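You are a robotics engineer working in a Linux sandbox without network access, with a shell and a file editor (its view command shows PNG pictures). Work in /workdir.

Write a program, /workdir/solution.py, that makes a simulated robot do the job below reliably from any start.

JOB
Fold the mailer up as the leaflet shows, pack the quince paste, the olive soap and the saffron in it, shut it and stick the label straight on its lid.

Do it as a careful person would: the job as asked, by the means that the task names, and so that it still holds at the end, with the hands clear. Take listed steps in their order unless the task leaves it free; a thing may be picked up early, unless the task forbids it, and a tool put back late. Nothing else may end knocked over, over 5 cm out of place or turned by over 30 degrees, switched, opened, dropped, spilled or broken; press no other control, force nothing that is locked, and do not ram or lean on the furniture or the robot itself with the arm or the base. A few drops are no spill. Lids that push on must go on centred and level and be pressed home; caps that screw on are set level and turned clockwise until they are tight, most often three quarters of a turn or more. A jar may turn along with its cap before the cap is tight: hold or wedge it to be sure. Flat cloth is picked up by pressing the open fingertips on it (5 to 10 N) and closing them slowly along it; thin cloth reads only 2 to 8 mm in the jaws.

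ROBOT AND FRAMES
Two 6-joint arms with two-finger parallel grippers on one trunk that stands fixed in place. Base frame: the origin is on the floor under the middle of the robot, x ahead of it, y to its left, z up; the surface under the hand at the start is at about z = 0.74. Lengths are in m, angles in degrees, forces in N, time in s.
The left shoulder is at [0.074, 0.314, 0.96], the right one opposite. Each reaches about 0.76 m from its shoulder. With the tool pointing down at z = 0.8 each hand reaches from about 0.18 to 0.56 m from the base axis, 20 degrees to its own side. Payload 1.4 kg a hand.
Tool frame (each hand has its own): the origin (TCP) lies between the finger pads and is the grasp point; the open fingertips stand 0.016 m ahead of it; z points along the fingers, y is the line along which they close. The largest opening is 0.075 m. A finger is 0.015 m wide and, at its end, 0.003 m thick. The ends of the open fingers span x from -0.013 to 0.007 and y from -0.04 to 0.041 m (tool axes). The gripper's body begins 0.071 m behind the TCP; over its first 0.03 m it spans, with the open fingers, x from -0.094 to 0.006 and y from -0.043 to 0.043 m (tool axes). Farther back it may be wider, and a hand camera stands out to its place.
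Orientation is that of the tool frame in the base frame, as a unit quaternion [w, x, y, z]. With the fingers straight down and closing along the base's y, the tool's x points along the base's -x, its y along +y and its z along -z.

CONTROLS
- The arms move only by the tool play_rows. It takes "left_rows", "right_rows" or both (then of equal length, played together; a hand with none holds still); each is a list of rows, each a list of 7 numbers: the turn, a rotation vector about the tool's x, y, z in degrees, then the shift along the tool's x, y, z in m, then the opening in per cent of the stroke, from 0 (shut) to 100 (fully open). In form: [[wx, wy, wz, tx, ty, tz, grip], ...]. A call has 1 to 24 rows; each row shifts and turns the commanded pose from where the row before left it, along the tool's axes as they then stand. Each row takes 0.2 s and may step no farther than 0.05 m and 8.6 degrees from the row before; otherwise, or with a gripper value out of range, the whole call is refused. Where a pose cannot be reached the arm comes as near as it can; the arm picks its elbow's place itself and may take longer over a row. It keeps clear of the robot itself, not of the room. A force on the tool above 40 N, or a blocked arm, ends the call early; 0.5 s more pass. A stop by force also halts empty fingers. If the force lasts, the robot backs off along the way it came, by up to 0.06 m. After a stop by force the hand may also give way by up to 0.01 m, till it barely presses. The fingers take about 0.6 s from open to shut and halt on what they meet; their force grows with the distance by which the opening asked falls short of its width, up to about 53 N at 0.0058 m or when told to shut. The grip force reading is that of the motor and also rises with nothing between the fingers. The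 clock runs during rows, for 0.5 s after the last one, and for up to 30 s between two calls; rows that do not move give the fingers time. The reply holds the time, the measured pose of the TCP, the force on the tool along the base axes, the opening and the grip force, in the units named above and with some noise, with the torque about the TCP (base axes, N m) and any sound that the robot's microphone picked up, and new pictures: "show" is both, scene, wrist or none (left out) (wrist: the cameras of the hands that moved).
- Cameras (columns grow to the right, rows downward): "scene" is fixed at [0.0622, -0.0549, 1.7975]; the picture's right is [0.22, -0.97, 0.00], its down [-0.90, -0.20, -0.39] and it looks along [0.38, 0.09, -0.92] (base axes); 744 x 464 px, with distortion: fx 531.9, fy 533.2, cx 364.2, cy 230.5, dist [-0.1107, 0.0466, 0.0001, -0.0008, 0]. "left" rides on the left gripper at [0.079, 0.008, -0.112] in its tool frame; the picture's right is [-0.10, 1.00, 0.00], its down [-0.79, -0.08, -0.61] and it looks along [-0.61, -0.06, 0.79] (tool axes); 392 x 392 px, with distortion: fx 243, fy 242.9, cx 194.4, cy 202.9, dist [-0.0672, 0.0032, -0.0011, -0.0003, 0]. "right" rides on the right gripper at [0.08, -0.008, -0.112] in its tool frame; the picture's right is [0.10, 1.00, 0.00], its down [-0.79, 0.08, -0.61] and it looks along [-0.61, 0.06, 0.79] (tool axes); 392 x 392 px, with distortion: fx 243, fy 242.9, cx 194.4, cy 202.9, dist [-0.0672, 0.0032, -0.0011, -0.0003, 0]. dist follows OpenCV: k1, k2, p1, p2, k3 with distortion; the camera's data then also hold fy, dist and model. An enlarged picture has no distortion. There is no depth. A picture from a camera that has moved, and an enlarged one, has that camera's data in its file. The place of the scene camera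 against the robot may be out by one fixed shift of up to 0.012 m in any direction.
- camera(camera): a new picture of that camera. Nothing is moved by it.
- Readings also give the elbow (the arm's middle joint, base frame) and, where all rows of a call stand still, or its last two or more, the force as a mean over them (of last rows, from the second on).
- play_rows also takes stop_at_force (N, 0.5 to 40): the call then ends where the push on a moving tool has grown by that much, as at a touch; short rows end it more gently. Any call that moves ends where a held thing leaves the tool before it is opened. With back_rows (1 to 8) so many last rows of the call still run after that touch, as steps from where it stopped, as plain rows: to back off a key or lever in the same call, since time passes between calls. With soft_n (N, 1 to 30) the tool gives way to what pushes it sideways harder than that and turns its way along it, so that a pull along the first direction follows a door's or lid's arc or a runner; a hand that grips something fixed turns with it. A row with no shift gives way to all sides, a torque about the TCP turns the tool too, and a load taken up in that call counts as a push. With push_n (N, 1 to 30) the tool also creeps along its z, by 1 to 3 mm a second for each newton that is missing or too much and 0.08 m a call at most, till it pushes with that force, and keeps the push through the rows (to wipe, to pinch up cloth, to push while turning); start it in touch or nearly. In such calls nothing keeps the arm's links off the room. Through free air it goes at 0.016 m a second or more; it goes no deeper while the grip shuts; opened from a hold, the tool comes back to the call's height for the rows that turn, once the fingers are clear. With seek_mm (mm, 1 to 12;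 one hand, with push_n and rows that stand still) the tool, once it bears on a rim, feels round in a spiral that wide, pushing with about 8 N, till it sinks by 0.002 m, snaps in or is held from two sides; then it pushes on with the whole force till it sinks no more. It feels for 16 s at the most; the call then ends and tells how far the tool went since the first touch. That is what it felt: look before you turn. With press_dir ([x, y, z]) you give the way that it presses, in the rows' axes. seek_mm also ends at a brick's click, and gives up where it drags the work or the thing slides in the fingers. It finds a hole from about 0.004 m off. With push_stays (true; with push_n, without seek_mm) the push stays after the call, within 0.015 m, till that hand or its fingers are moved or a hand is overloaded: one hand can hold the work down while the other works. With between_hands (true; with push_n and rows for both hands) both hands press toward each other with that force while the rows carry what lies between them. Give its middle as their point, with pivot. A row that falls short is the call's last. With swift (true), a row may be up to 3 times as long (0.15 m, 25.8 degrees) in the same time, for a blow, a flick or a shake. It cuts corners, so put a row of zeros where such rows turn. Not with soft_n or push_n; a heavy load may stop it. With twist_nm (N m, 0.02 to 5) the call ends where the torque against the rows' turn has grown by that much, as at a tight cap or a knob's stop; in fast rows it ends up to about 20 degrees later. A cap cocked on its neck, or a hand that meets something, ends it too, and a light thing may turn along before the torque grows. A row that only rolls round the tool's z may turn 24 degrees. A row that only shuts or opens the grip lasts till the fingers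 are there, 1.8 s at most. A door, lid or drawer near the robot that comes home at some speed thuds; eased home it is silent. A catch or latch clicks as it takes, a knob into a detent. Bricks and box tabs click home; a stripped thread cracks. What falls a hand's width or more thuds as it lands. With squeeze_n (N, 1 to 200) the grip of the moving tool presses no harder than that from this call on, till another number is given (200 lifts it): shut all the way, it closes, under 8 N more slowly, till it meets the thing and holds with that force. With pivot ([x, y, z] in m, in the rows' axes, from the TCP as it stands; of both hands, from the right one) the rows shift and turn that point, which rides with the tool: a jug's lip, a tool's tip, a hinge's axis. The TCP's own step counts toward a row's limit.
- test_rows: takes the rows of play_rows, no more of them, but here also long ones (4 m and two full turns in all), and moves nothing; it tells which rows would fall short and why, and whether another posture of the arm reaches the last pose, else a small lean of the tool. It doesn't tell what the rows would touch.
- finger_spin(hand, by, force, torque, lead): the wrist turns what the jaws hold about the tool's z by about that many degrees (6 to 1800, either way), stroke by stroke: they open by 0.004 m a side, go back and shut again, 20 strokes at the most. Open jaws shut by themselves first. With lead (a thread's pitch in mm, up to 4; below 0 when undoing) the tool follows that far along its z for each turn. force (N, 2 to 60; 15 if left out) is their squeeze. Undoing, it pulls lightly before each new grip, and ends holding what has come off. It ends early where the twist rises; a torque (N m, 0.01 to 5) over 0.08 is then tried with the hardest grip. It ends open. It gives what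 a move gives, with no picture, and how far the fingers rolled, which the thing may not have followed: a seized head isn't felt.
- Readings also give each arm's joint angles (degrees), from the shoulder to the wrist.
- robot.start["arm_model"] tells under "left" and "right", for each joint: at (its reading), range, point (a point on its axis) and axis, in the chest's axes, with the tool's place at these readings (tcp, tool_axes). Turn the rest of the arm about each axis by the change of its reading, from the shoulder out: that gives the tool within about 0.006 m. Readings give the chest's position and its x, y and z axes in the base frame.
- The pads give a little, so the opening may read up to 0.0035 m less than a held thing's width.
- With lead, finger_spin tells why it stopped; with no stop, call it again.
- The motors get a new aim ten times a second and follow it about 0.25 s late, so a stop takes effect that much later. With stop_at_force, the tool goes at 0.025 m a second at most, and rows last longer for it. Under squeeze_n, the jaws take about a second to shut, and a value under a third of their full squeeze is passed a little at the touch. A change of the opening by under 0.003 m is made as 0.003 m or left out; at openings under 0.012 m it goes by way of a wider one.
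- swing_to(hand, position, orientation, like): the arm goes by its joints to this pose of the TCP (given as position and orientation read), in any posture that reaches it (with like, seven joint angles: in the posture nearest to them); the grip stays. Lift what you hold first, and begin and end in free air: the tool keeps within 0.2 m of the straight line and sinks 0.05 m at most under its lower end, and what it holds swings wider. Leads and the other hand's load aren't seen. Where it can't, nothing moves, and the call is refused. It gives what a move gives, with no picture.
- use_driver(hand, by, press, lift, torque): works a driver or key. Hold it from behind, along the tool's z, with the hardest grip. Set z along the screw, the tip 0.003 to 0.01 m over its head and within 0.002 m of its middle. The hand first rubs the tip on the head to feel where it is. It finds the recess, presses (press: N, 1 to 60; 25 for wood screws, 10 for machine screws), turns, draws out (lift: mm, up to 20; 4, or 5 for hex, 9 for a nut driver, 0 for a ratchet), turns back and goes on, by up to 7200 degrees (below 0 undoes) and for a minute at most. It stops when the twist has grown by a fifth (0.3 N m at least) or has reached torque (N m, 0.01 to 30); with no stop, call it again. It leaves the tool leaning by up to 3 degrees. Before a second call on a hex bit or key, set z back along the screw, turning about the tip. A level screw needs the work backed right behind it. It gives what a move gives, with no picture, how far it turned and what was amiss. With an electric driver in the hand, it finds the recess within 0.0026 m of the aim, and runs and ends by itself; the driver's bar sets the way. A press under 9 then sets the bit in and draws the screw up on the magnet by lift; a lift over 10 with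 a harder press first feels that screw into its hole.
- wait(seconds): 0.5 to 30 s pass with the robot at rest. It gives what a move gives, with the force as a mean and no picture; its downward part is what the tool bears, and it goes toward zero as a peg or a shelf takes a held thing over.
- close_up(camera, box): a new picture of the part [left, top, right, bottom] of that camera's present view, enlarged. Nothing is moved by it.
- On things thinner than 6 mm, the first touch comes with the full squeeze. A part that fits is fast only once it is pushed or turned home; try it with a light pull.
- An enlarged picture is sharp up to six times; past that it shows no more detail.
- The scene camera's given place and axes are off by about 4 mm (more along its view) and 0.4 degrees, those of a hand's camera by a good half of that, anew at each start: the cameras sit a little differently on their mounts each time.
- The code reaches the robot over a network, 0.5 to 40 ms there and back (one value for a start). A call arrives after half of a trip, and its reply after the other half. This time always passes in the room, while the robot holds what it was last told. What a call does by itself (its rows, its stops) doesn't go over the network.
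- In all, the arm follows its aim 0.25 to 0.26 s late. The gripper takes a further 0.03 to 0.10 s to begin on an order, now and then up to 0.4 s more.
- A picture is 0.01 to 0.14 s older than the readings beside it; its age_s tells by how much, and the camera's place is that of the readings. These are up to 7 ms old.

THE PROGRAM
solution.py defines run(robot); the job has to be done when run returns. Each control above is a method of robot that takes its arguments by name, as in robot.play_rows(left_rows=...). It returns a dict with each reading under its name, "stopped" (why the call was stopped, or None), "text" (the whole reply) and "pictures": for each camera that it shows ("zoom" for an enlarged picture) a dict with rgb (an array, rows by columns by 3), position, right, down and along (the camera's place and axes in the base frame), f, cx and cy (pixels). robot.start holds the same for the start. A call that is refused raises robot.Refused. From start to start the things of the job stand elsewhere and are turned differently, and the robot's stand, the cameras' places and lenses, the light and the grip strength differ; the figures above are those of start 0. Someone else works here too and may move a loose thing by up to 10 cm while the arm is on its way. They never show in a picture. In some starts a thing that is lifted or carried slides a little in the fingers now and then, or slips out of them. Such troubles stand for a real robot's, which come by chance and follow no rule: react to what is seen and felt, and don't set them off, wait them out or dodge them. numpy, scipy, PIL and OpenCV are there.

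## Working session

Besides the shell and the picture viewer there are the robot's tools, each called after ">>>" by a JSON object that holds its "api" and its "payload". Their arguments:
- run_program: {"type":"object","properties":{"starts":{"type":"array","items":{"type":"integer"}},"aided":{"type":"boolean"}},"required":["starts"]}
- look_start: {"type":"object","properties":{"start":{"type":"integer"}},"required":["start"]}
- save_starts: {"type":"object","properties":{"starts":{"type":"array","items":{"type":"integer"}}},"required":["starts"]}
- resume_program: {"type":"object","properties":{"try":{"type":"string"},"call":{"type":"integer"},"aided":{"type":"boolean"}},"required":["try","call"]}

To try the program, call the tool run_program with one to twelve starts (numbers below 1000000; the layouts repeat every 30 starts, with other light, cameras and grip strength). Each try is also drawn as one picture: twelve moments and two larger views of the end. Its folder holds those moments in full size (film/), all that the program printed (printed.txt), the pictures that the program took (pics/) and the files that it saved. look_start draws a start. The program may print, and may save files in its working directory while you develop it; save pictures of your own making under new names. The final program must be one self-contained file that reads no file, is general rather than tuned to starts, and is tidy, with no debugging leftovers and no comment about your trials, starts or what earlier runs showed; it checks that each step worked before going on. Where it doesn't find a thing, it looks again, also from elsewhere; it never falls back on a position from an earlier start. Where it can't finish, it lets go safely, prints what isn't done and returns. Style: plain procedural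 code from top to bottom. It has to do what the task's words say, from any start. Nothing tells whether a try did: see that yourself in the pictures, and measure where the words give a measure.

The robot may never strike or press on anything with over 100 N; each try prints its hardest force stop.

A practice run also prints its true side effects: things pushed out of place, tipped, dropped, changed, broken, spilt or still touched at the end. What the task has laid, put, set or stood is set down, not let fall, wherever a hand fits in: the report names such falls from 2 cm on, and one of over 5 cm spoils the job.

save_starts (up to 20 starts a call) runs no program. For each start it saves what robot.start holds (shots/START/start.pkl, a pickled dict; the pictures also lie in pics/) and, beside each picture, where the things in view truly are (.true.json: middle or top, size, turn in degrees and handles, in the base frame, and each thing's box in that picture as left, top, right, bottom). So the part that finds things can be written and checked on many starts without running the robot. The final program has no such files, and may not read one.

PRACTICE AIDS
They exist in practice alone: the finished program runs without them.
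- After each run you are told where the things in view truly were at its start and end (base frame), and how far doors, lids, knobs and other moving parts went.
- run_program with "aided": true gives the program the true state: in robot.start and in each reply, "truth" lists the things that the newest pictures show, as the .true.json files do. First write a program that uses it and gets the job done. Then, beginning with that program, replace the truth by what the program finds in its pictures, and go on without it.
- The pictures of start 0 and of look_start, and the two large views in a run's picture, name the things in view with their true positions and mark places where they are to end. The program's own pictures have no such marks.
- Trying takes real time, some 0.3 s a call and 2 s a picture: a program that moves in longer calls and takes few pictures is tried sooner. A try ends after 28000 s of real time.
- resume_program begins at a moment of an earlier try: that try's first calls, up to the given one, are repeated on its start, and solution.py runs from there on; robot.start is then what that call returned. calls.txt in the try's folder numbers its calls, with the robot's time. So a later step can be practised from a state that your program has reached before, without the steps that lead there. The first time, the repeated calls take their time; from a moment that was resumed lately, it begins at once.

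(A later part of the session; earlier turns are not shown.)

View /tmp/sheet0.png

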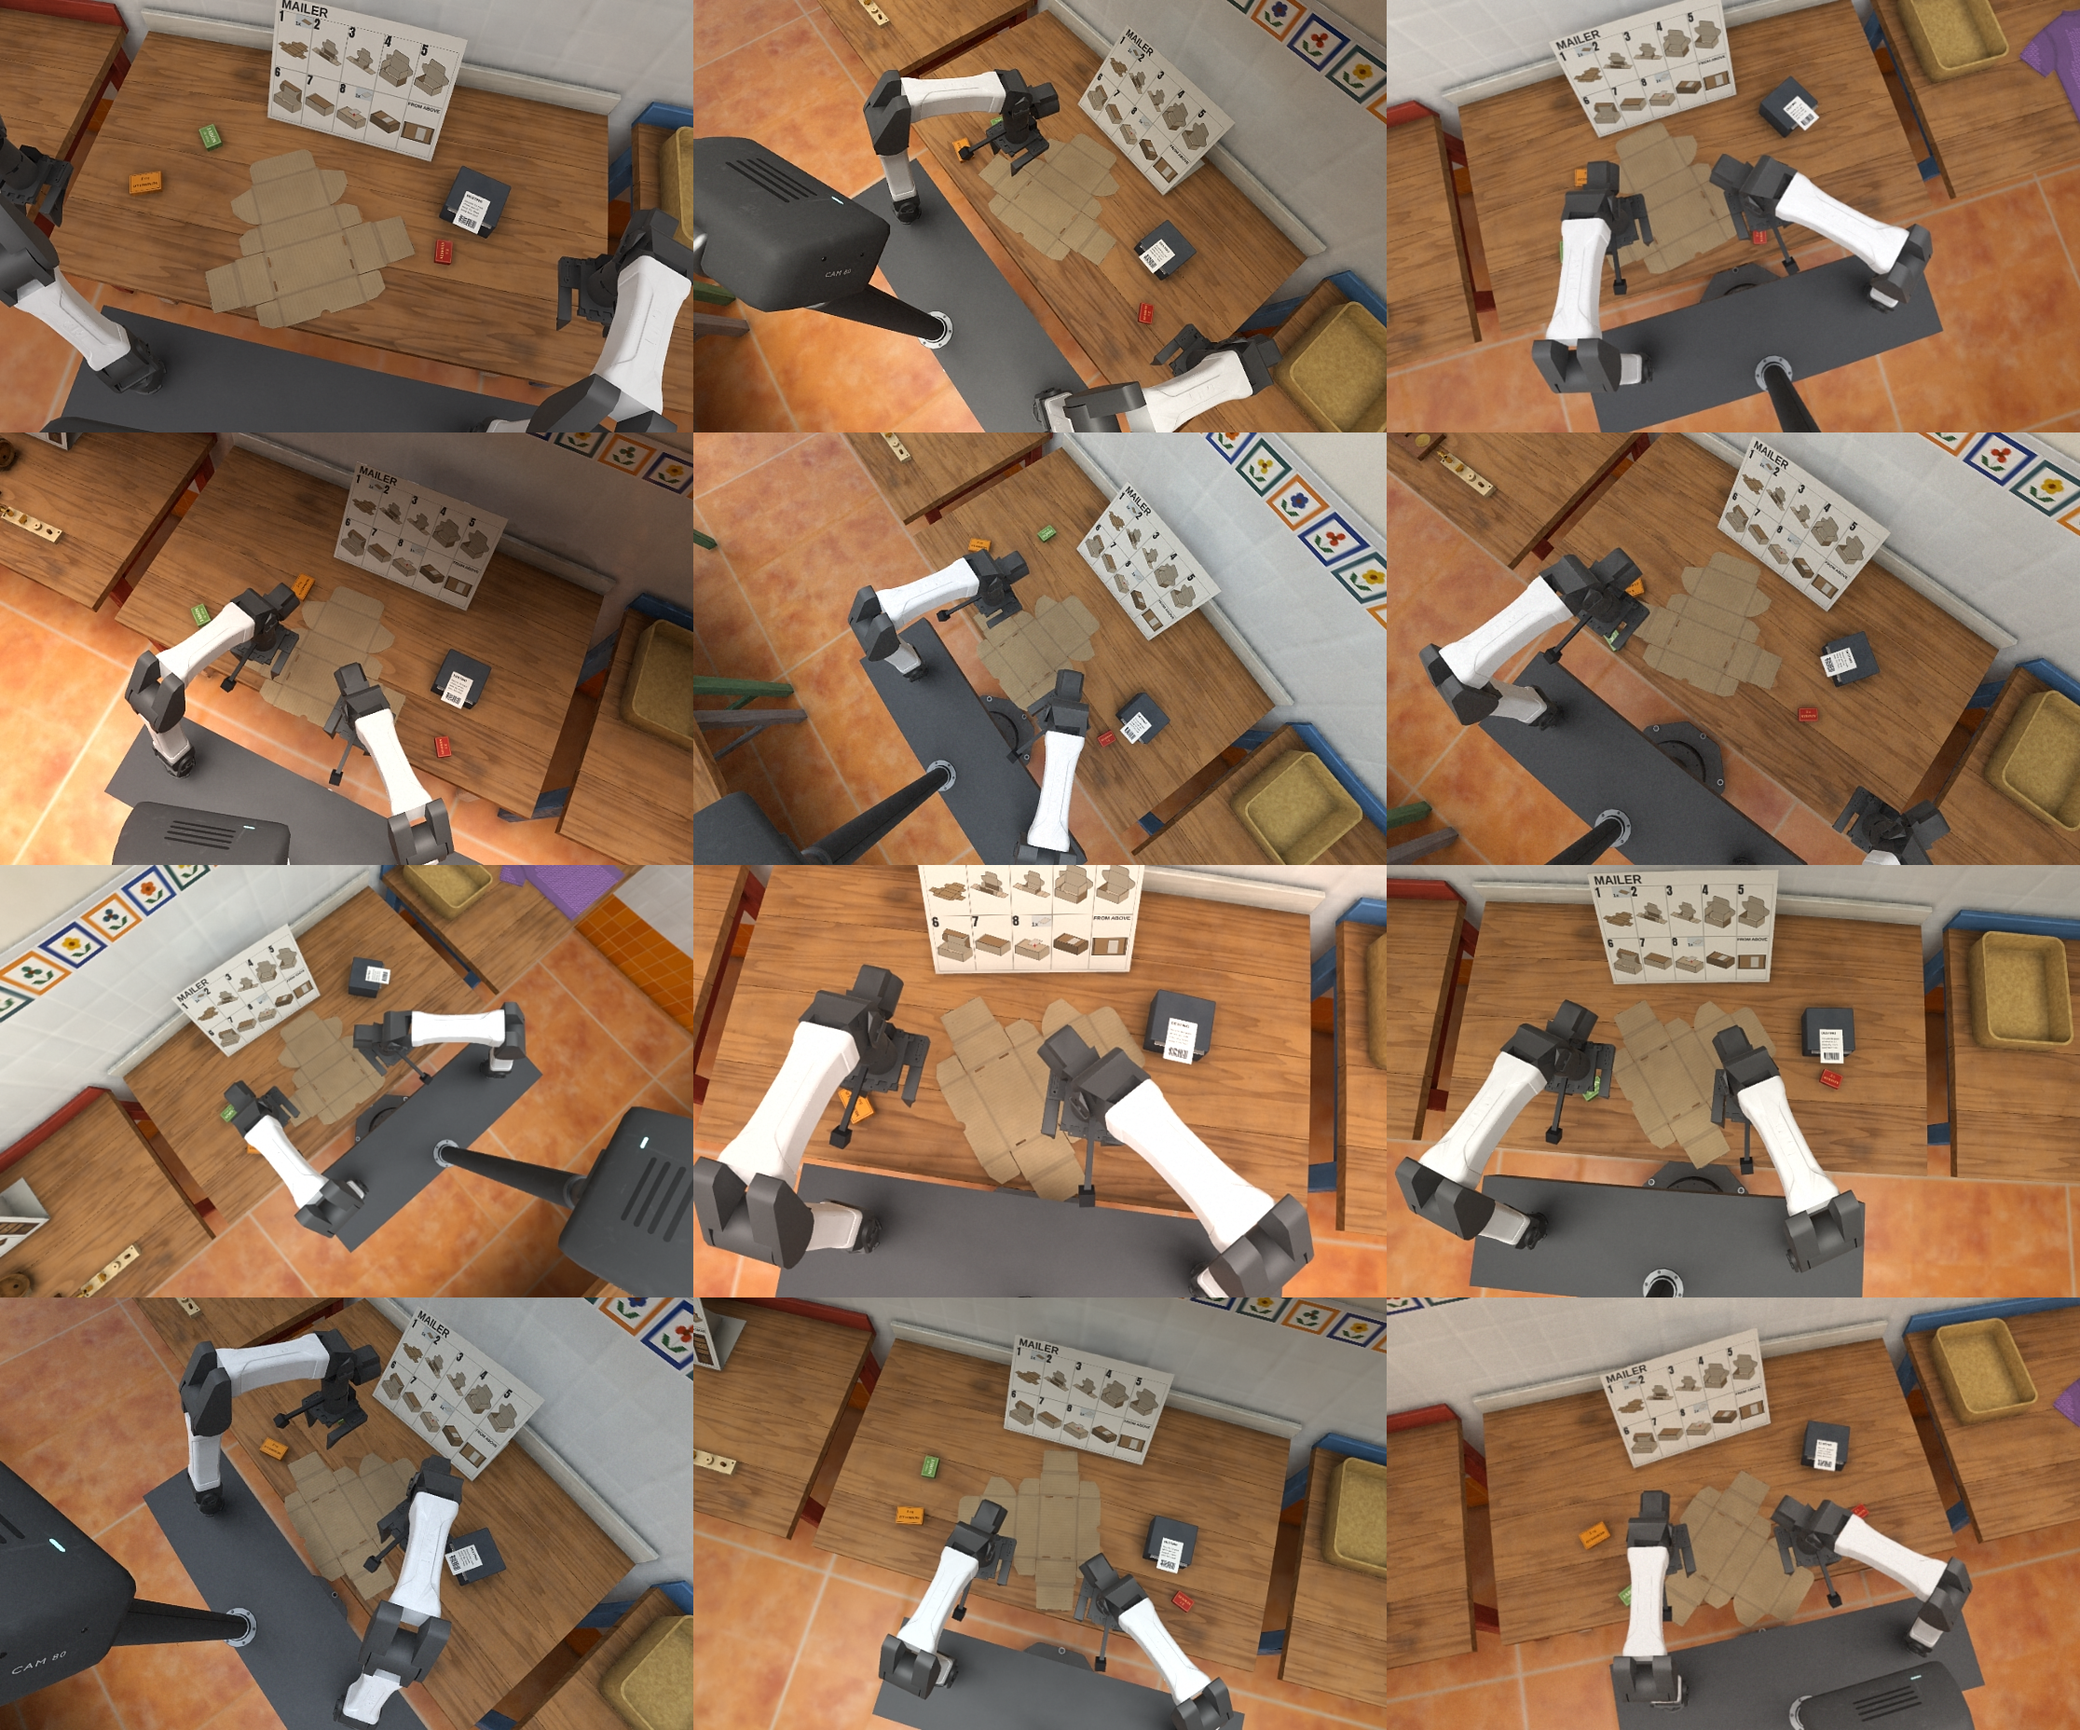

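View /tmp/z.png

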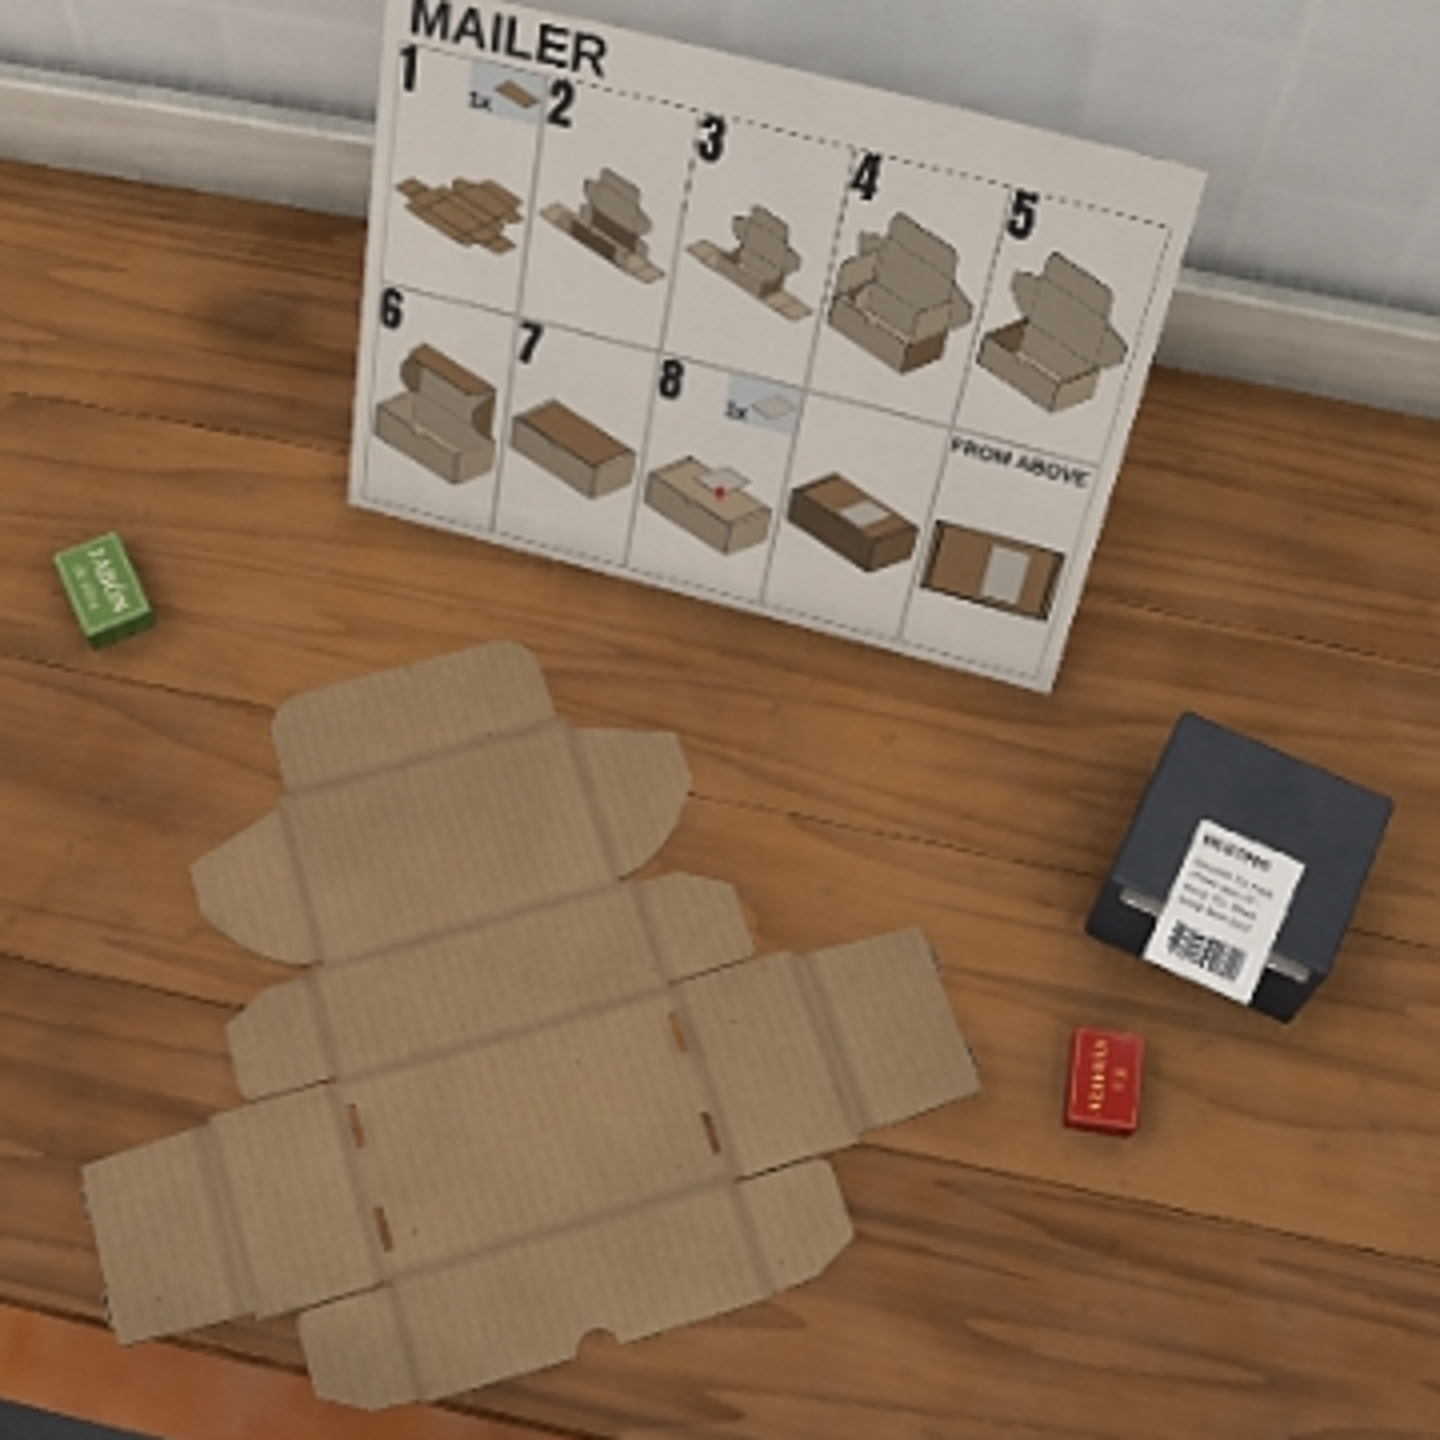

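```bash
cd /workdir; cat > solution.py <<'E'
import json, numpy as np
from PIL import Image
def run(robot):
    print(json.dumps(robot.start.get('truth'),indent=0)[:10])
    print(robot.start.keys())
    for t in robot.start['truth']['things'] if isinstance(robot.start['truth'],dict) else robot.start['truth']: print(t)
    boxes={'a':[285,0,400,100],'b':[385,10,505,120],'c':[280,60,400,160],'d':[380,80,480,180],'e':[215,150,450,360],'f':[460,170,560,265]}
    for k,b in boxes.items():
        r=robot.close_up(camera='scene',box=b)
        p=r['pictures']['zoom']
        print(k,p['rgb'].shape,{a:b for a,b in p.items() if a!='rgb'}, r['time_s'] if 'time_s' in r else None)
        Image.fromarray(p['rgb']).save(f'z_{k}.png')
    print(r['text'])
E
```

```text
(no output)
```

>>> {"api": "run_program", "payload": {"starts": [0], "aided": true}}

```text
start 0: the program ran to its end; ended at 1 s after 6 calls; force stops 0; side effects: none; picture: runs/003_start0/film.png
truly, at the start (base frame, m): mailer middle [0.369, 0.075, 0.741], turned -60.0 degrees; quince paste middle [0.47, 0.502, 0.749], turned 112.0 degrees; mailer inside top [0.372, 0.077, 0.743], turned -60.0 degrees; olive soap middle [0.623, 0.391, 0.749], turned -141.0 degrees; saffron middle [0.456, -0.208, 0.748], turned 3.0 degrees; label middle [0.535, -0.246, 0.815], turned -104.0 degrees; mailer left inner wall middle [0.271, 0.246, 0.741], turned to 0.0 degrees (shut 90.0, open 0.0); label feeder middle [0.575, -0.255, 0.777], turned -104.0 degrees; mailer left wall top middle [0.288, 0.215, 0.741], turned to 0.0 degrees (shut 90.0, open 0.0); mailer left lid wing middle [0.465, 0.252, 0.741], turned to 0.0 degrees (shut 90.0, open 0.0); mailer left back ear middle [0.386, 0.216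, 0.741], turned to 0.0 degrees (shut 90.0, open 0.0); mailer right front ear middle [0.351, -0.066, 0.741], turned to -0.0 degrees (shut 90.0, open 0.0); mailer left outer wall middle [0.306, 0.184, 0.741], turned to -0.0 degrees (shut 90.0, open 0.0); mailer right inner wall middle [0.467, -0.096, 0.741], turned to 0.0 degrees (shut 90.0, open 0.0)
truly, at the end (base frame, m): mailer middle [0.369, 0.075, 0.741], turned -60.0 degrees; quince paste middle [0.47, 0.502, 0.749], turned 112.0 degrees; mailer inside top [0.372, 0.077, 0.743], turned -60.0 degrees; olive soap middle [0.623, 0.391, 0.749], turned -141.0 degrees; saffron middle [0.456, -0.208, 0.748], turned 3.0 degrees; label middle [0.535, -0.246, 0.815], turned -104.0 degrees; mailer left inner wall middle [0.271, 0.246, 0.741], turned to 0.0 degrees (shut 90.0, open 0.0); label feeder middle [0.575, -0.255, 0.777], turned -104.0 degrees; mailer left wall top middle [0.288, 0.215, 0.741], turned to 0.0 degrees (shut 90.0, open 0.0); mailer left lid wing middle [0.465, 0.252, 0.741], turned to 0.0 degrees (shut 90.0, open 0.0); mailer left back ear middle [0.386, 0.216, 0.741], turned to 0.0 degrees (shut 90.0, open 0.0); mailer right front ear middle [0.351, -0.066, 0.741], turned to -0.0 degrees (shut 90.0, open 0.0); mailer left outer wall middle [0.306, 0.184, 0.741], turned to -0.0 degrees (shut 90.0, open 0.0); mailer right inner wall middle [0.467, -0.096, 0.741], turned to 0.0 degrees (shut 90.0, open 0.0)
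truly, parts that move: mailer left inner wall turns from 90 (shut) to 0 (open) degrees: 0 at the start, 0 to 0 on the way, 0 at the end; mailer left wall top turns from 90 (shut) to 0 (open) degrees: 0 at the start, 0 to 0 on the way, 0 at the end; mailer left lid wing turns from 90 (shut) to 0 (open) degrees: 0 at the start, 0 to 0 on the way, 0 at the end; mailer left back ear turns from 90 (shut) to 0 (open) degrees: 0 at the start, 0 to 0 on the way, 0 at the end; mailer right front ear turns from 90 (shut) to 0 (open) degrees: -0 at the start, -0 to -0 on the way, -0 at the end; mailer left outer wall turns from 90 (shut) to 0 (open) degrees: -0 at the start, -0 to -0 on the way, -0 at the end; mailer right inner wall turns from 90 (shut) to 0 (open) degrees: 0 at the start, 0 to 0 on the way, 0 at the end
0.475, 0.23, 0.741], 'now': 0.0, 'shut_open': [90.0, 0.0]}
{'name': 'mailer left back ear', 'centre': [0.386, 0.216, 0.741], 'handles': [[0.374, 0.23, 0.741]], 'moves': 'turns', 'axis': [0.87, 0.5, 0.0], 'pivot': [0.4, 0.196, 0.741], 'now': 0.0, 'shut_open': [90.0, 0.0]}
{'name': 'mailer right front ear', 'centre': [0.351, -0.066, 0.741], 'handles': [[0.364, -0.08, 0.741]], 'moves': 'turns', 'axis': [-0.87, -0.5, 0.0], 'pivot': [0.338, -0.047, 0.741], 'now': -0.0, 'shut_open': [90.0, 0.0]}
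{'name': 'mailer left outer wall', 'centre': [0.306, 0.184, 0.741], 'moves': 'turns', 'axis': [0.87, 0.5, 0.0], 'pivot': [0.322, 0.156, 0.741], 'now': -0.0, 'shut_open': [90.0, 0.0]}
{'name': 'mailer right inner wall', 'centre': [0.467, -0.096, 0.741], 'handles': [[0.479, -0.117, 0.741]], 'moves': 'turns', 'axis': [-0.87, -0.5, 0.0], 'pivot': [0.451, -0.069, 0.741], 'now': 0.0, 'shut_open': [90.0, 0.0]}
a (462, 744, 3) {'position': array([ 0.0622, -0.0549,  1.7975]), 'right': array([ 0.2225, -0.9749,  0.    ]), 'down': array([-0.8977, -0.2049, -0.39  ]), 'along': array([ 0.3803,  0.0868, -0.9208]), 'f': 2360.5, 'cx': 470.1, 'cy': 1043.1, 'age_s': 0.075} None
b (462, 744, 3) {'position': array([ 0.0622, -0.0549,  1.7975]), 'right': array([ 0.2225, -0.9749,  0.    ]), 'down': array([-0.8977, -0.2049, -0.39  ]), 'along': array([ 0.3803,  0.0868, -0.9208]), 'f': 2136.9, 'cx': 39.4, 'cy': 906.9, 'age_s': 0.039} None
c (462, 744, 3) {'position': array([ 0.0622, -0.0549,  1.7975]), 'right': array([ 0.2225, -0.9749,  0.    ]), 'down': array([-0.8977, -0.2049, -0.39  ]), 'along': array([ 0.3803,  0.0868, -0.9208]), 'f': 2411.4, 'cx': 482.9, 'cy': 781.3, 'age_s': 0.069} None
d (462, 744, 3) {'position': array([ 0.0622, -0.0549,  1.7975]), 'right': array([ 0.2225, -0.9749,  0.    ]), 'down': array([-0.8977, -0.2049, -0.39  ]), 'along': array([ 0.3803,  0.0868, -0.9208]), 'f': 2411.4, 'cx': 69.7, 'cy': 690.2, 'age_s': 0.1} None
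e (462, 744, 3) {'position': array([ 0.0622, -0.0549,  1.7975]), 'right': array([ 0.2225, -0.9749,  0.    ]), 'down': array([-0.8977, -0.2049, -0.39  ]), 'along': array([ 0.3803,  0.0868, -0.9208]), 'f': 1157.8, 'cx': 442.2, 'cy': 176.5, 'age_s': 0.063} None
f (462, 744, 3) {'position': array([ 0.0622, -0.0549,  1.7975]), 'right': array([ 0.2225, -0.9749,  0.    ]), 'down': array([-0.8977, -0.2049, -0.39  ]), 'along': array([ 0.3803,  0.0868, -0.9208]), 'f': 2549.9, 'cx': -335.9, 'cy': 294.1, 'age_s': 0.094} None
4.79 times; it has an f, cx and cy of its own
```

```bash
cd /workdir; ls -R runs | head -40; cat runs/003_start0/printed.txt | head -12 | cut -c1-400; python3 -c "
from PIL import Image
W=Image.new('RGB',(744*2,462*3))
for j,k in enumerate('abcdef'): W.paste(Image.open(f'runs/003_start0/z_{k}.png'),((j%2)*744,(j//2)*462))
W.save('/tmp/z.png')"
```

```text
runs:
003_start0

runs/003_start0:
calls.txt
film
film.png
pics
printed.txt
solution.py
z_a.png
z_b.png
z_c.png
z_d.png
z_e.png
z_f.png

runs/003_start0/film:
00_0s.png
01_0s.png
02_0s.png
03_0s.png
04_0s.png
05_0s.png
06_1s.png
07_1s.png
08_1s.png
09_1s.png
10_1s.png
11_1s.png

runs/003_start0/pics:
000_left.json
000_left.png
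000_right.json
000_right.png
000_scene.json
000_scene.png
001_zoom.json
001_zoom.png
[
{
"name"
dict_keys(['stopped', 'text', 'time_s', 'left_position', 'left_orientation', 'left_ft_force', 'left_ft_torque', 'left_opening', 'left_grasp_force', 'left_joint angles', 'left_elbow', 'right_position', 'right_orientation', 'right_ft_force', 'right_ft_torque', 'right_opening', 'right_grasp_force', 'right_joint angles', 'right_elbow', 'chest position', 'chest axes', 'truth', 'pictures', 'arm_model'])
{'name': 'mailer', 'centre': [0.369, 0.075, 0.741], 'size': [0.186, 0.108, 0.003], 'yaw': -60.0, 'tilt': 0, 'foot_top_z': [0.74, 0.743]}
{'name': 'quince paste', 'centre': [0.47, 0.502, 0.749], 'size': [0.075, 0.048, 0.018], 'yaw': 112.0, 'tilt': 0, 'foot_top_z': [0.74, 0.758]}
{'name': 'mailer inside', 'top': [0.372, 0.077, 0.743], 'size': [0.142, 0.081], 'yaw': -60.0}
{'name': 'olive soap', 'centre': [0.623, 0.391, 0.749], 'size': [0.06, 0.04, 0.018], 'yaw': -141.0, 'tilt': 0, 'foot_top_z': [0.74, 0.758]}
{'name': 'saffron', 'centre': [0.456, -0.208, 0.748], 'size': [0.052, 0.036, 0.017], 'yaw': 3.0, 'tilt': 0, 'foot_top_z': [0.74, 0.757]}
{'name': 'label', 'centre': [0.535, -0.246, 0.815], 'size': [0.056, 0.084, 0.0], 'yaw': -104.0, 'tilt': 0, 'foot_top_z': [0.814, 0.816]}
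{'name': 'mailer left inner wall', 'centre': [0.271, 0.246, 0.741], 'handles': [[0.259, 0.267, 0.741]], 'moves': 'turns', 'axis': [0.87, 0.5, 0.0], 'pivot': [0.287, 0.218, 0.741], 'now': 0.0, 'shut_open': [90.0, 0.0]}
{'name': 'label feeder', 'centre': [0.575, -0.255, 0.777], 'size': [0.12, 0.118, 0.075], 'yaw': -104.0, 'tilt': 0, 'foot_top_z': [0.74, 0.815]}
```

View /tmp/z.png

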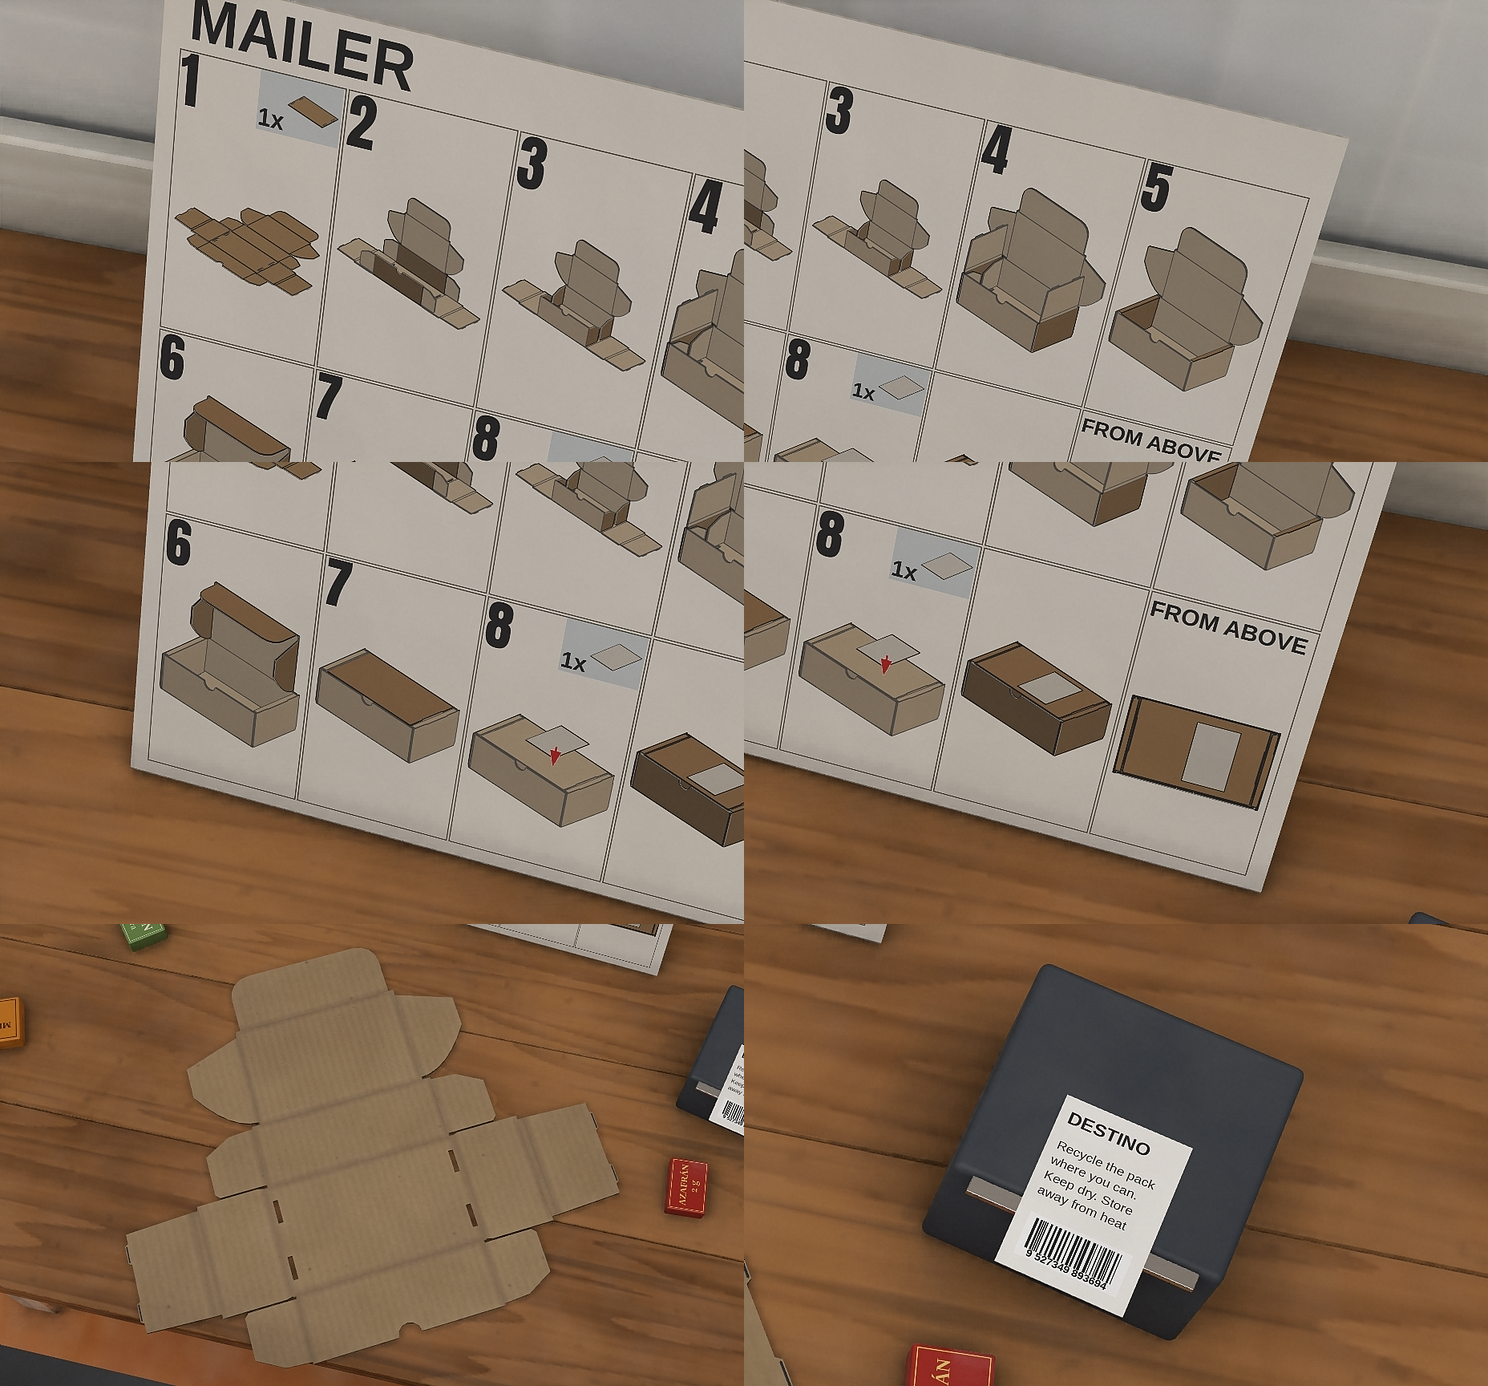

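```bash
cd /workdir; python3 -c "
import json,glob,numpy as np,collections
D=collections.defaultdict(list)
for i in range(30):
    T={}
    for f in glob.glob(f'shots/{i}/pics/*.true.json'):
        for x in json.load(open(f))['things']: T[x['name']]=x
    m=T['mailer'];a=np.radians(m['yaw']);R=np.array([[np.cos(a),np.sin(a),0],[-np.sin(a),np.cos(a),0],[0,0,1]]);c=np.array(m['centre'])
    for n,x in T.items():
        if 'pivot' in x:
            D[n].append(np.r_[R@(np.array(x['centre'])-c),R@(np.array(x['pivot'])-c),R@np.array(x['axis']),R@(np.array(x['handles'][0])-c) if 'handles' in x else [0,0,0],x['shut_open']])
        elif n=='mailer inside': D[n].append(np.r_[R@(np.array(x['top'])-c),x['size']])
        else: D[n].append(np.r_[x['size'],x['foot_top_z']])
np.set_printoptions(precision=4,suppress=True,linewidth=200)
for n,v in D.items(): print(n,len(v),np.mean(v,0))
import pickle
for i in range(30):
    s=pickle.load(open(f'shots/{i}/start.pkl','rb'));p=s['pictures']['scene']
    print(i,p['position'],p['along'],p['f'],p['rgb'].shape,s['pictures']['left']['f'],s['pictures']['left']['rgb'].shape,s['left_position'],s['right_position'],s['arm_model']['left']['point'][0],s['chest position'])
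"; cat runs/003_start0/calls.txt
```

```text
mailer 30 [0.186 0.108 0.003 0.74  0.743]
quince paste 30 [0.075 0.048 0.018 0.74  0.758]
mailer inside 29 [0.0001 0.004  0.002  0.142  0.081 ]
olive soap 30 [0.06  0.04  0.018 0.74  0.758]
saffron 30 [0.052 0.036 0.017 0.74  0.757]
label 30 [0.056 0.084 0.    0.814 0.816]
mailer left inner wall 21 [-0.197  -0.0002  0.     -0.165  -0.0001  0.     -0.0016  1.001   0.     -0.2213 -0.0003  0.     90.      0.    ]
label feeder 4 [0.12  0.118 0.075 0.74  0.815]
mailer left wall top 22 [-0.1618 -0.0002  0.     -0.1582 -0.0004  0.     -0.0021  1.0009  0.      0.      0.      0.     90.      0.    ]
mailer left lid wing 11 [-0.1057  0.1716  0.     -0.0818  0.17    0.      0.0008  1.0014  0.     -0.1298  0.1822  0.     90.      0.    ]
mailer left back ear 18 [-0.1137  0.0851  0.     -0.0899  0.0872  0.     -0.0012  1.0012  0.     -0.132   0.0811  0.     90.      0.    ]
mailer right front ear 26 [ 0.114  -0.0847  0.      0.0902 -0.087   0.      0.0026 -1.0004  0.      0.1321 -0.081   0.     90.      0.    ]
mailer left outer wall 26 [-0.126  -0.0002  0.     -0.0932 -0.0002  0.     -0.0025  1.0009  0.      0.      0.      0.     90.      0.    ]
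mailer right inner wall 21 [ 0.1972  0.0005  0.      0.1653  0.0003  0.      0.003  -1.0004  0.      0.2215  0.0004  0.     90.      0.    ]
mailer left front ear 23 [-0.1136 -0.0852  0.     -0.0896 -0.0874  0.     -0.0024  1.0006  0.     -0.1316 -0.0815  0.     90.      0.    ]
mailer front wall 23 [ 0.0003 -0.0863  0.      0.0002 -0.0541  0.     -1.0007 -0.0023  0.      0.      0.      0.     90.      0.    ]
mailer back wall 19 [ 0.      0.0868  0.      0.0001  0.0541  0.      1.0005  0.0016  0.      0.      0.      0.     90.      0.    ]
mailer right outer wall 25 [ 0.1261  0.0003  0.      0.0933  0.0002  0.      0.0028 -1.0005  0.      0.      0.      0.     90.      0.    ]
mailer right wall top 20 [ 0.1619  0.0003  0.      0.1583  0.0003  0.      0.0032 -1.0002  0.      0.      0.      0.     90.      0.    ]
mailer right back ear 15 [ 0.1136  0.0854  0.      0.0897  0.0876  0.      0.0038 -1.0001  0.      0.1318  0.0816  0.     90.      0.    ]
mailer right lid wing 10 [ 0.106   0.1718  0.      0.0821  0.1699  0.      0.0012 -1.0006  0.      0.13    0.1821  0.     90.      0.    ]
mailer lid 8 [ 0.0002  0.1714  0.      0.0002  0.119   0.      1.0011 -0.0006  0.      0.      0.      0.     90.      0.    ]
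mailer tuck flap 7 [ 0.      0.2526  0.      0.      0.2237  0.      1.0015  0.0002  0.      0.      0.2739  0.     90.      0.    ]
0 [ 0.0622 -0.0549  1.7975] [ 0.3803  0.0868 -0.9208] 531.9 (464, 744, 3) 243.0 (392, 392, 3) [0.2761, 0.5777, 0.9581] [0.2886, -0.4186, 0.9848] [0.06, 0.3, -0.0409] [0.0001, -0.0002, 0.9599]
1 [ 0.0807 -0.1974  1.7997] [ 0.2225  0.2882 -0.9314] 410.6 (464, 744, 3) 243.0 (392, 392, 3) [0.3279, 0.2199, 0.9555] [0.2961, -0.4032, 0.9556] [0.06, 0.3, -0.0409] [0.0001, -0.0001, 0.9602]
2 [0.217  0.0293 1.8213] [ 0.1352 -0.0401 -0.99  ] 417.5 (464, 744, 3) 243.0 (392, 392, 3) [0.3289, 0.2236, 0.9552] [0.2713, -0.0529, 0.9936] [0.06, 0.3, -0.0409] [-0.0001, -0.0, 0.9601]
3 [ 0.0615 -0.1086  2.128 ] [ 0.3161  0.1547 -0.936 ] 563.9 (464, 744, 3) 243.0 (392, 392, 3) [0.3298, 0.2171, 0.9555] [0.2689, -0.052, 0.9556] [0.06, 0.3, -0.0409] [0.0001, 0.0, 0.9601]
4 [0.2871 0.0075 1.8062] [ 0.1102  0.1567 -0.9815] 339.5 (464, 744, 3) 243.0 (392, 392, 3) [0.3179, 0.2964, 0.9558] [0.2726, -0.0379, 0.9837] [0.06, 0.3, -0.0409] [0.0, -0.0, 0.96]
5 [ 0.3006 -0.0718  1.8303] [ 0.1644  0.1266 -0.9782] 415.5 (464, 744, 3) 243.0 (392, 392, 3) [0.3035, 0.2533, 1.0148] [0.2915, -0.4177, 0.9539] [0.06, 0.3, -0.0409] [-0.0, -0.0, 0.9601]
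6 [0.2461 0.1892 1.8218] [ 0.1067 -0.0906 -0.9902] 317.2 (464, 744, 3) 243.0 (392, 392, 3) [0.347, 0.3198, 0.9564] [0.2742, -0.0308, 0.9563] [0.06, 0.3, -0.0409] [-0.0002, -0.0002, 0.96]
7 [0.1659 0.0131 1.7832] [ 0.2231  0.0306 -0.9743] 552.7 (464, 744, 3) 243.0 (392, 392, 3) [0.2863, 0.2745, 0.9549] [0.2674, -0.0497, 0.9568] [0.06, 0.3, -0.0409] [0.0, 0.0, 0.9598]
8 [ 0.2539 -0.1109  1.803 ] [ 0.1719  0.0108 -0.985 ] 444.7 (464, 744, 3) 243.0 (392, 392, 3) [0.3559, 0.1774, 0.9563] [0.3083, -0.1313, 0.9563] [0.06, 0.3, -0.0409] [-0.0001, 0.0, 0.96]
9 [ 0.1398 -0.1506  1.7151] [ 0.1893  0.2526 -0.9489] 383.0 (464, 744, 3) 243.0 (392, 392, 3) [0.3729, 0.2403, 0.9563] [0.3267, -0.0773, 0.9545] [0.06, 0.3, -0.0409] [-0.0001, -0.0001, 0.9601]
10 [0.1586 0.0918 2.1769] [ 0.2649  0.0756 -0.9613] 563.9 (464, 744, 3) 243.0 (392, 392, 3) [0.2916, 0.2563, 0.9898] [0.2707, -0.0276, 0.957] [0.06, 0.3, -0.0409] [-0.0001, -0.0001, 0.9601]
11 [0.0886 0.1664 2.1414] [ 0.2909 -0.0631 -0.9547] 563.9 (464, 744, 3) 243.0 (392, 392, 3) [0.3064, 0.2454, 1.0143] [0.2699, -0.0627, 0.9903] [0.06, 0.3, -0.0409] [0.0, 0.0, 0.9599]
12 [ 0.3232 -0.0698  1.7819] [ 0.2253  0.105  -0.9686] 563.9 (464, 744, 3) 243.0 (392, 392, 3) [0.3751, 0.2046, 0.9562] [0.3251, -0.0832, 0.9562] [0.06, 0.3, -0.0409] [-0.0, -0.0001, 0.96]
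13 [ 0.2063 -0.0489  1.891 ] [ 0.0859  0.0066 -0.9963] 395.9 (464, 744, 3) 243.0 (392, 392, 3) [0.3016, 0.2502, 0.9548] [0.2714, -0.0254, 0.9568] [0.06, 0.3, -0.0409] [0.0, 0.0, 0.9599]
14 [ 0.1737 -0.376   2.0534] [ 0.1687  0.2622 -0.9502] 549.3 (464, 744, 3) 243.0 (392, 392, 3) [0.2892, 0.1653, 1.0108] [0.3163, -0.1081, 0.9566] [0.06, 0.3, -0.0409] [-0.0001, 0.0002, 0.9599]
15 [0.1621 0.712  1.5227] [ 0.1875 -0.6005 -0.7773] 479.5 (464, 744, 3) 243.0 (392, 392, 3) [0.3401, 0.2084, 0.9564] [0.2502, -0.1092, 1.0227] [0.06, 0.3, -0.0409] [-0.0001, -0.0, 0.96]
16 [0.088  0.3589 2.1939] [ 0.1596 -0.1726 -0.972 ] 476.1 (464, 744, 3) 243.0 (392, 392, 3) [0.2803, 0.1816, 1.0059] [0.2902, -0.4099, 0.9518] [0.06, 0.3, -0.0409] [0.0001, -0.0002, 0.9602]
17 [ 0.2761 -0.1929  1.8391] [ 0.146   0.2667 -0.9527] 403.7 (464, 744, 3) 243.0 (392, 392, 3) [0.337, 0.201, 0.9569] [0.2778, -0.4373, 0.9546] [0.06, 0.3, -0.0409] [0.0001, -0.0001, 0.9599]
18 [ 0.2319 -0.127   1.7891] [ 0.2308  0.1114 -0.9666] 465.8 (464, 744, 3) 243.0 (392, 392, 3) [0.321, 0.2306, 1.0048] [0.2647, -0.0594, 0.9564] [0.06, 0.3, -0.0409] [0.0001, 0.0001, 0.9599]
19 [ 0.3628 -0.0444  1.8059] [ 0.0594  0.1392 -0.9885] 321.9 (464, 744, 3) 243.0 (392, 392, 3) [0.2902, 0.1651, 1.0222] [0.3119, -0.1218, 0.9921] [0.06, 0.3, -0.0409] [0.0001, 0.0002, 0.9602]
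20 [ 0.317  -0.1025  1.8053] [ 0.1389  0.2518 -0.9577] 395.4 (464, 744, 3) 243.0 (392, 392, 3) [0.2745, 0.1931, 1.0198] [0.3238, -0.0858, 0.9569] [0.06, 0.3, -0.0409] [-0.0001, -0.0001, 0.9599]
21 [ 0.2987 -0.0864  1.8119] [ 0.2175  0.1293 -0.9675] 489.7 (464, 744, 3) 243.0 (392, 392, 3) [0.2921, 0.1659, 0.987] [0.3269, -0.0757, 0.9558] [0.06, 0.3, -0.0409] [0.0001, 0.0001, 0.9601]
22 [0.3147 0.2772 1.8145] [ 0.114  -0.159  -0.9807] 343.3 (464, 744, 3) 243.0 (392, 392, 3) [0.2969, 0.2938, 1.0232] [0.3018, -0.3938, 0.9542] [0.06, 0.3, -0.0409] [0.0, 0.0, 0.96]
23 [0.2111 0.3509 1.7703] [ 0.1275 -0.2376 -0.963 ] 314.3 (464, 744, 3) 243.0 (392, 392, 3) [0.297, 0.2632, 1.0245] [0.2715, -0.023, 0.9574] [0.06, 0.3, -0.0409] [-0.0001, -0.0001, 0.9599]
24 [ 0.3013 -0.1012  1.8188] [ 0.1299  0.0992 -0.9865] 451.7 (464, 744, 3) 243.0 (392, 392, 3) [0.324, 0.2268, 1.0108] [0.3196, -0.0939, 0.9567] [0.06, 0.3, -0.0409] [0.0001, -0.0001, 0.96]
25 [ 0.1993 -0.2373  1.7484] [ 0.1137  0.3236 -0.9393] 535.9 (464, 744, 3) 243.0 (392, 392, 3) [0.3462, 0.195, 0.9553] [0.3142, -0.1202, 0.9557] [0.06, 0.3, -0.0409] [-0.0, -0.0002, 0.9599]
26 [ 0.3733 -0.1352  1.8153] [ 0.1223  0.1025 -0.9872] 405.7 (464, 744, 3) 243.0 (392, 392, 3) [0.3164, 0.1039, 0.979] [0.2607, -0.4696, 0.9951] [0.06, 0.3, -0.0409] [0.0001, -0.0001, 0.9599]
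27 [ 0.143  -0.1102  1.7917] [ 0.1484  0.2316 -0.9614] 383.5 (464, 744, 3) 243.0 (392, 392, 3) [0.3461, 0.4129, 0.9556] [0.3119, -0.3579, 0.954] [0.06, 0.3, -0.0409] [0.0001, -0.0001, 0.9598]
28 [ 0.2404 -0.5511  1.6568] [ 0.2059  0.4949 -0.8442] 396.0 (464, 744, 3) 243.0 (392, 392, 3) [0.3108, 0.1192, 0.9559] [0.2605, -0.0782, 0.9865] [0.06, 0.3, -0.0409] [0.0001, 0.0001, 0.96]
29 [0.2674 0.0279 1.7534] [ 0.157  -0.006  -0.9876] 377.9 (464, 744, 3) 243.0 (392, 392, 3) [0.3771, 0.2944, 0.9556] [0.2714, -0.0173, 0.9877] [0.06, 0.3, -0.0409] [-0.0002, -0.0002, 0.9601]
1 0.0 s close_up
2 0.3 s close_up
3 0.5 s close_up
4 0.7 s close_up
5 1.0 s close_up
6 1.2 s close_up
```

```bash
mkdir -p /workdir/dev; cd /workdir; cat > dev/base.py <<'E'
import numpy as np
import cv2
from scipy.spatial.transform import Rotation, Slerp

TABLE = 0.74
HANDS = ("left", "right")
UP = np.array([0.0, 0.0, 1.0])
S = {}


def unit(v):
    v = np.asarray(v, float)
    return v / np.linalg.norm(v)


def rot(axis, deg):
    return Rotation.from_rotvec(unit(axis) * np.radians(deg)).as_matrix()


def rotvec(R):
    return np.degrees(Rotation.from_matrix(R).as_rotvec())


def frame(R, p):
    T = np.eye(4)
    T[:3, :3] = R
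    T[:3, 3] = p
    return T


def apply(T, pts):
    return np.asarray(pts, float) @ T[:3, :3].T + T[:3, 3]


def read_pose(reply, hand):
    w, x, y, z = reply[hand + "_orientation"]
    return frame(Rotation.from_quat([x, y, z, w]).as_matrix(), reply[hand + "_position"])


def project(pic, pts):
    d = np.asarray(pts, float) - pic["position"]
    z = np.maximum(d @ pic["along"], 1e-3)
    x, y = d @ pic["right"] / z, d @ pic["down"] / z
    if "dist" in pic:
        k1, k2, p1, p2, k3 = pic["dist"]
        r2 = np.minimum(x * x + y * y, 2.5)
        k = 1 + r2 * (k1 + r2 * (k2 + r2 * k3))
        x, y = (x * k + 2 * p1 * x * y + p2 * (r2 + 2 * x * x), y * k + p1 * (r2 + 2 * y * y) + 2 * p2 * x * y)
    return np.stack([pic["cx"] + pic["f"] * x, pic["cy"] + pic.get("fy", pic["f"]) * y], -1)


def rays(pic, px):
    px = np.asarray(px, float).reshape(-1, 2)
    K = np.array([[pic["f"], 0, pic["cx"]], [0, pic.get("fy", pic["f"]), pic["cy"]], [0, 0, 1]])
    n = cv2.undistortPoints(px[:, None], K, np.asarray(pic.get("dist", np.zeros(5)), float))[:, 0]
    return n[:, :1] * pic["right"] + n[:, 1:] * pic["down"] + pic["along"]


def on_plane(pic, px, z):
    d = rays(pic, px)
    return pic["position"] + d * ((z - pic["position"][2]) / d[:, 2:])


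JOINTS = [0, 1, 3, 4, 5, 6]


def arm_setup(start):
    S["arm"] = {}
    for hand in HANDS:
        m = start["arm_model"][hand]
        chest = np.array(start["chest position"])
        S["arm"][hand] = dict(
            at=np.array(m["at"])[JOINTS], range=np.array(m["range"])[JOINTS],
            point=np.array(m["point"])[JOINTS] + chest, axis=np.array([unit(m["axis"][j]) for j in JOINTS]),
            tool=frame(Rotation.from_matrix(np.array(m["tool_axes"]).T).as_matrix(), np.array(m["tcp"]) + chest))


def chain(hand, q):
    """Tool pose, joint points and joint axes at the joint angles q."""
    m = S["arm"][hand]
    turns = Rotation.from_rotvec(m["axis"] * np.radians(q - m["at"])[:, None]).as_matrix()
    T, points, axes = np.eye(4), [], []
    for R, p, a in zip(turns, m["point"], m["axis"]):
        points.append(T[:3, :3] @ p + T[:3, 3])
        axes.append(T[:3, :3] @ a)
        T = T @ frame(R, p - R @ p)
    return T @ m["tool"], np.array(points), np.array(axes)


def solve_joints(hand, T, q, steps=30):
    """Joint angles near q for the pose T, and how far they miss it (m)."""
    lo, hi = S["arm"][hand]["range"].T
    q = np.array(q, float)
    for _ in range(steps):
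        now, points, axes = chain(hand, q)
        e = np.r_[T[:3, 3] - now[:3, 3], 0.15 * np.radians(rotvec(T[:3, :3] @ now[:3, :3].T))]
        if np.linalg.norm(e) < 1e-4:
            break
        J = np.vstack([np.cross(axes, now[:3, 3] - points).T, 0.15 * axes.T])
        dq = np.degrees(J.T @ np.linalg.solve(J @ J.T + 1e-4 * np.eye(6), e))
        q = np.clip(q + dq * min(1, 25 / np.abs(dq).max()), lo, hi)
    return q, np.linalg.norm(e)


def tool_axes(point, side):
    """Tool axes with the fingers along `point` and the camera's side towards `side`."""
    z = unit(point)
    x = unit(np.asarray(side, float) - z * (z @ side))
    return np.column_stack([x, np.cross(z, x), z])
E
cat > solution.py <<'E'
import sys, os, time, pickle
print(os.getcwd(), os.path.exists('/workdir/dev/base.py'), __file__ if '__file__' in globals() else None)
sys.path.insert(0,'/workdir/dev')
from base import *
from PIL import Image
def run(robot):
    arm_setup(robot.start)
    r=robot.start
    def show(r):
        print(r['time_s'],[ (h, r[h+'_position'], np.round(rotvec(read_pose(r,h)[:3,:3]@np.diag([-1,1,-1])),1), r[h+'_ft_force']) for h in HANDS])
    show(r)
    z=[0,0,0,0,0,0,100]
    for i in range(3):
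        r=robot.play_rows(left_rows=[z],right_rows=[z]); show(r)
    print(r['text'])
    for i in range(3):
        r=robot.play_rows(left_rows=[[0,0,0,0,0,0.02,100]]); show(r)
    for i in range(10):
        r=robot.play_rows(left_rows=[[0,0,0,0,0,-0.002,100]]); show(r)
    for i in range(5):
        r=robot.play_rows(left_rows=[[0,0,0,-0.002,0,0,100]]); show(r)
    r=robot.wait(seconds=2); show(r)
    print(r['text'])
    r=robot.test_rows(left_rows=[[0,0,0,-0.3,0,0,100]]); print(r)
    for b in ([215,150,335,240],[300,150,420,240],[215,215,335,305],[330,215,450,305],[215,270,335,360],[310,270,430,360]):
        r=robot.close_up(camera='scene',box=b)
    print(r)
E
```

```text
(no output)
```

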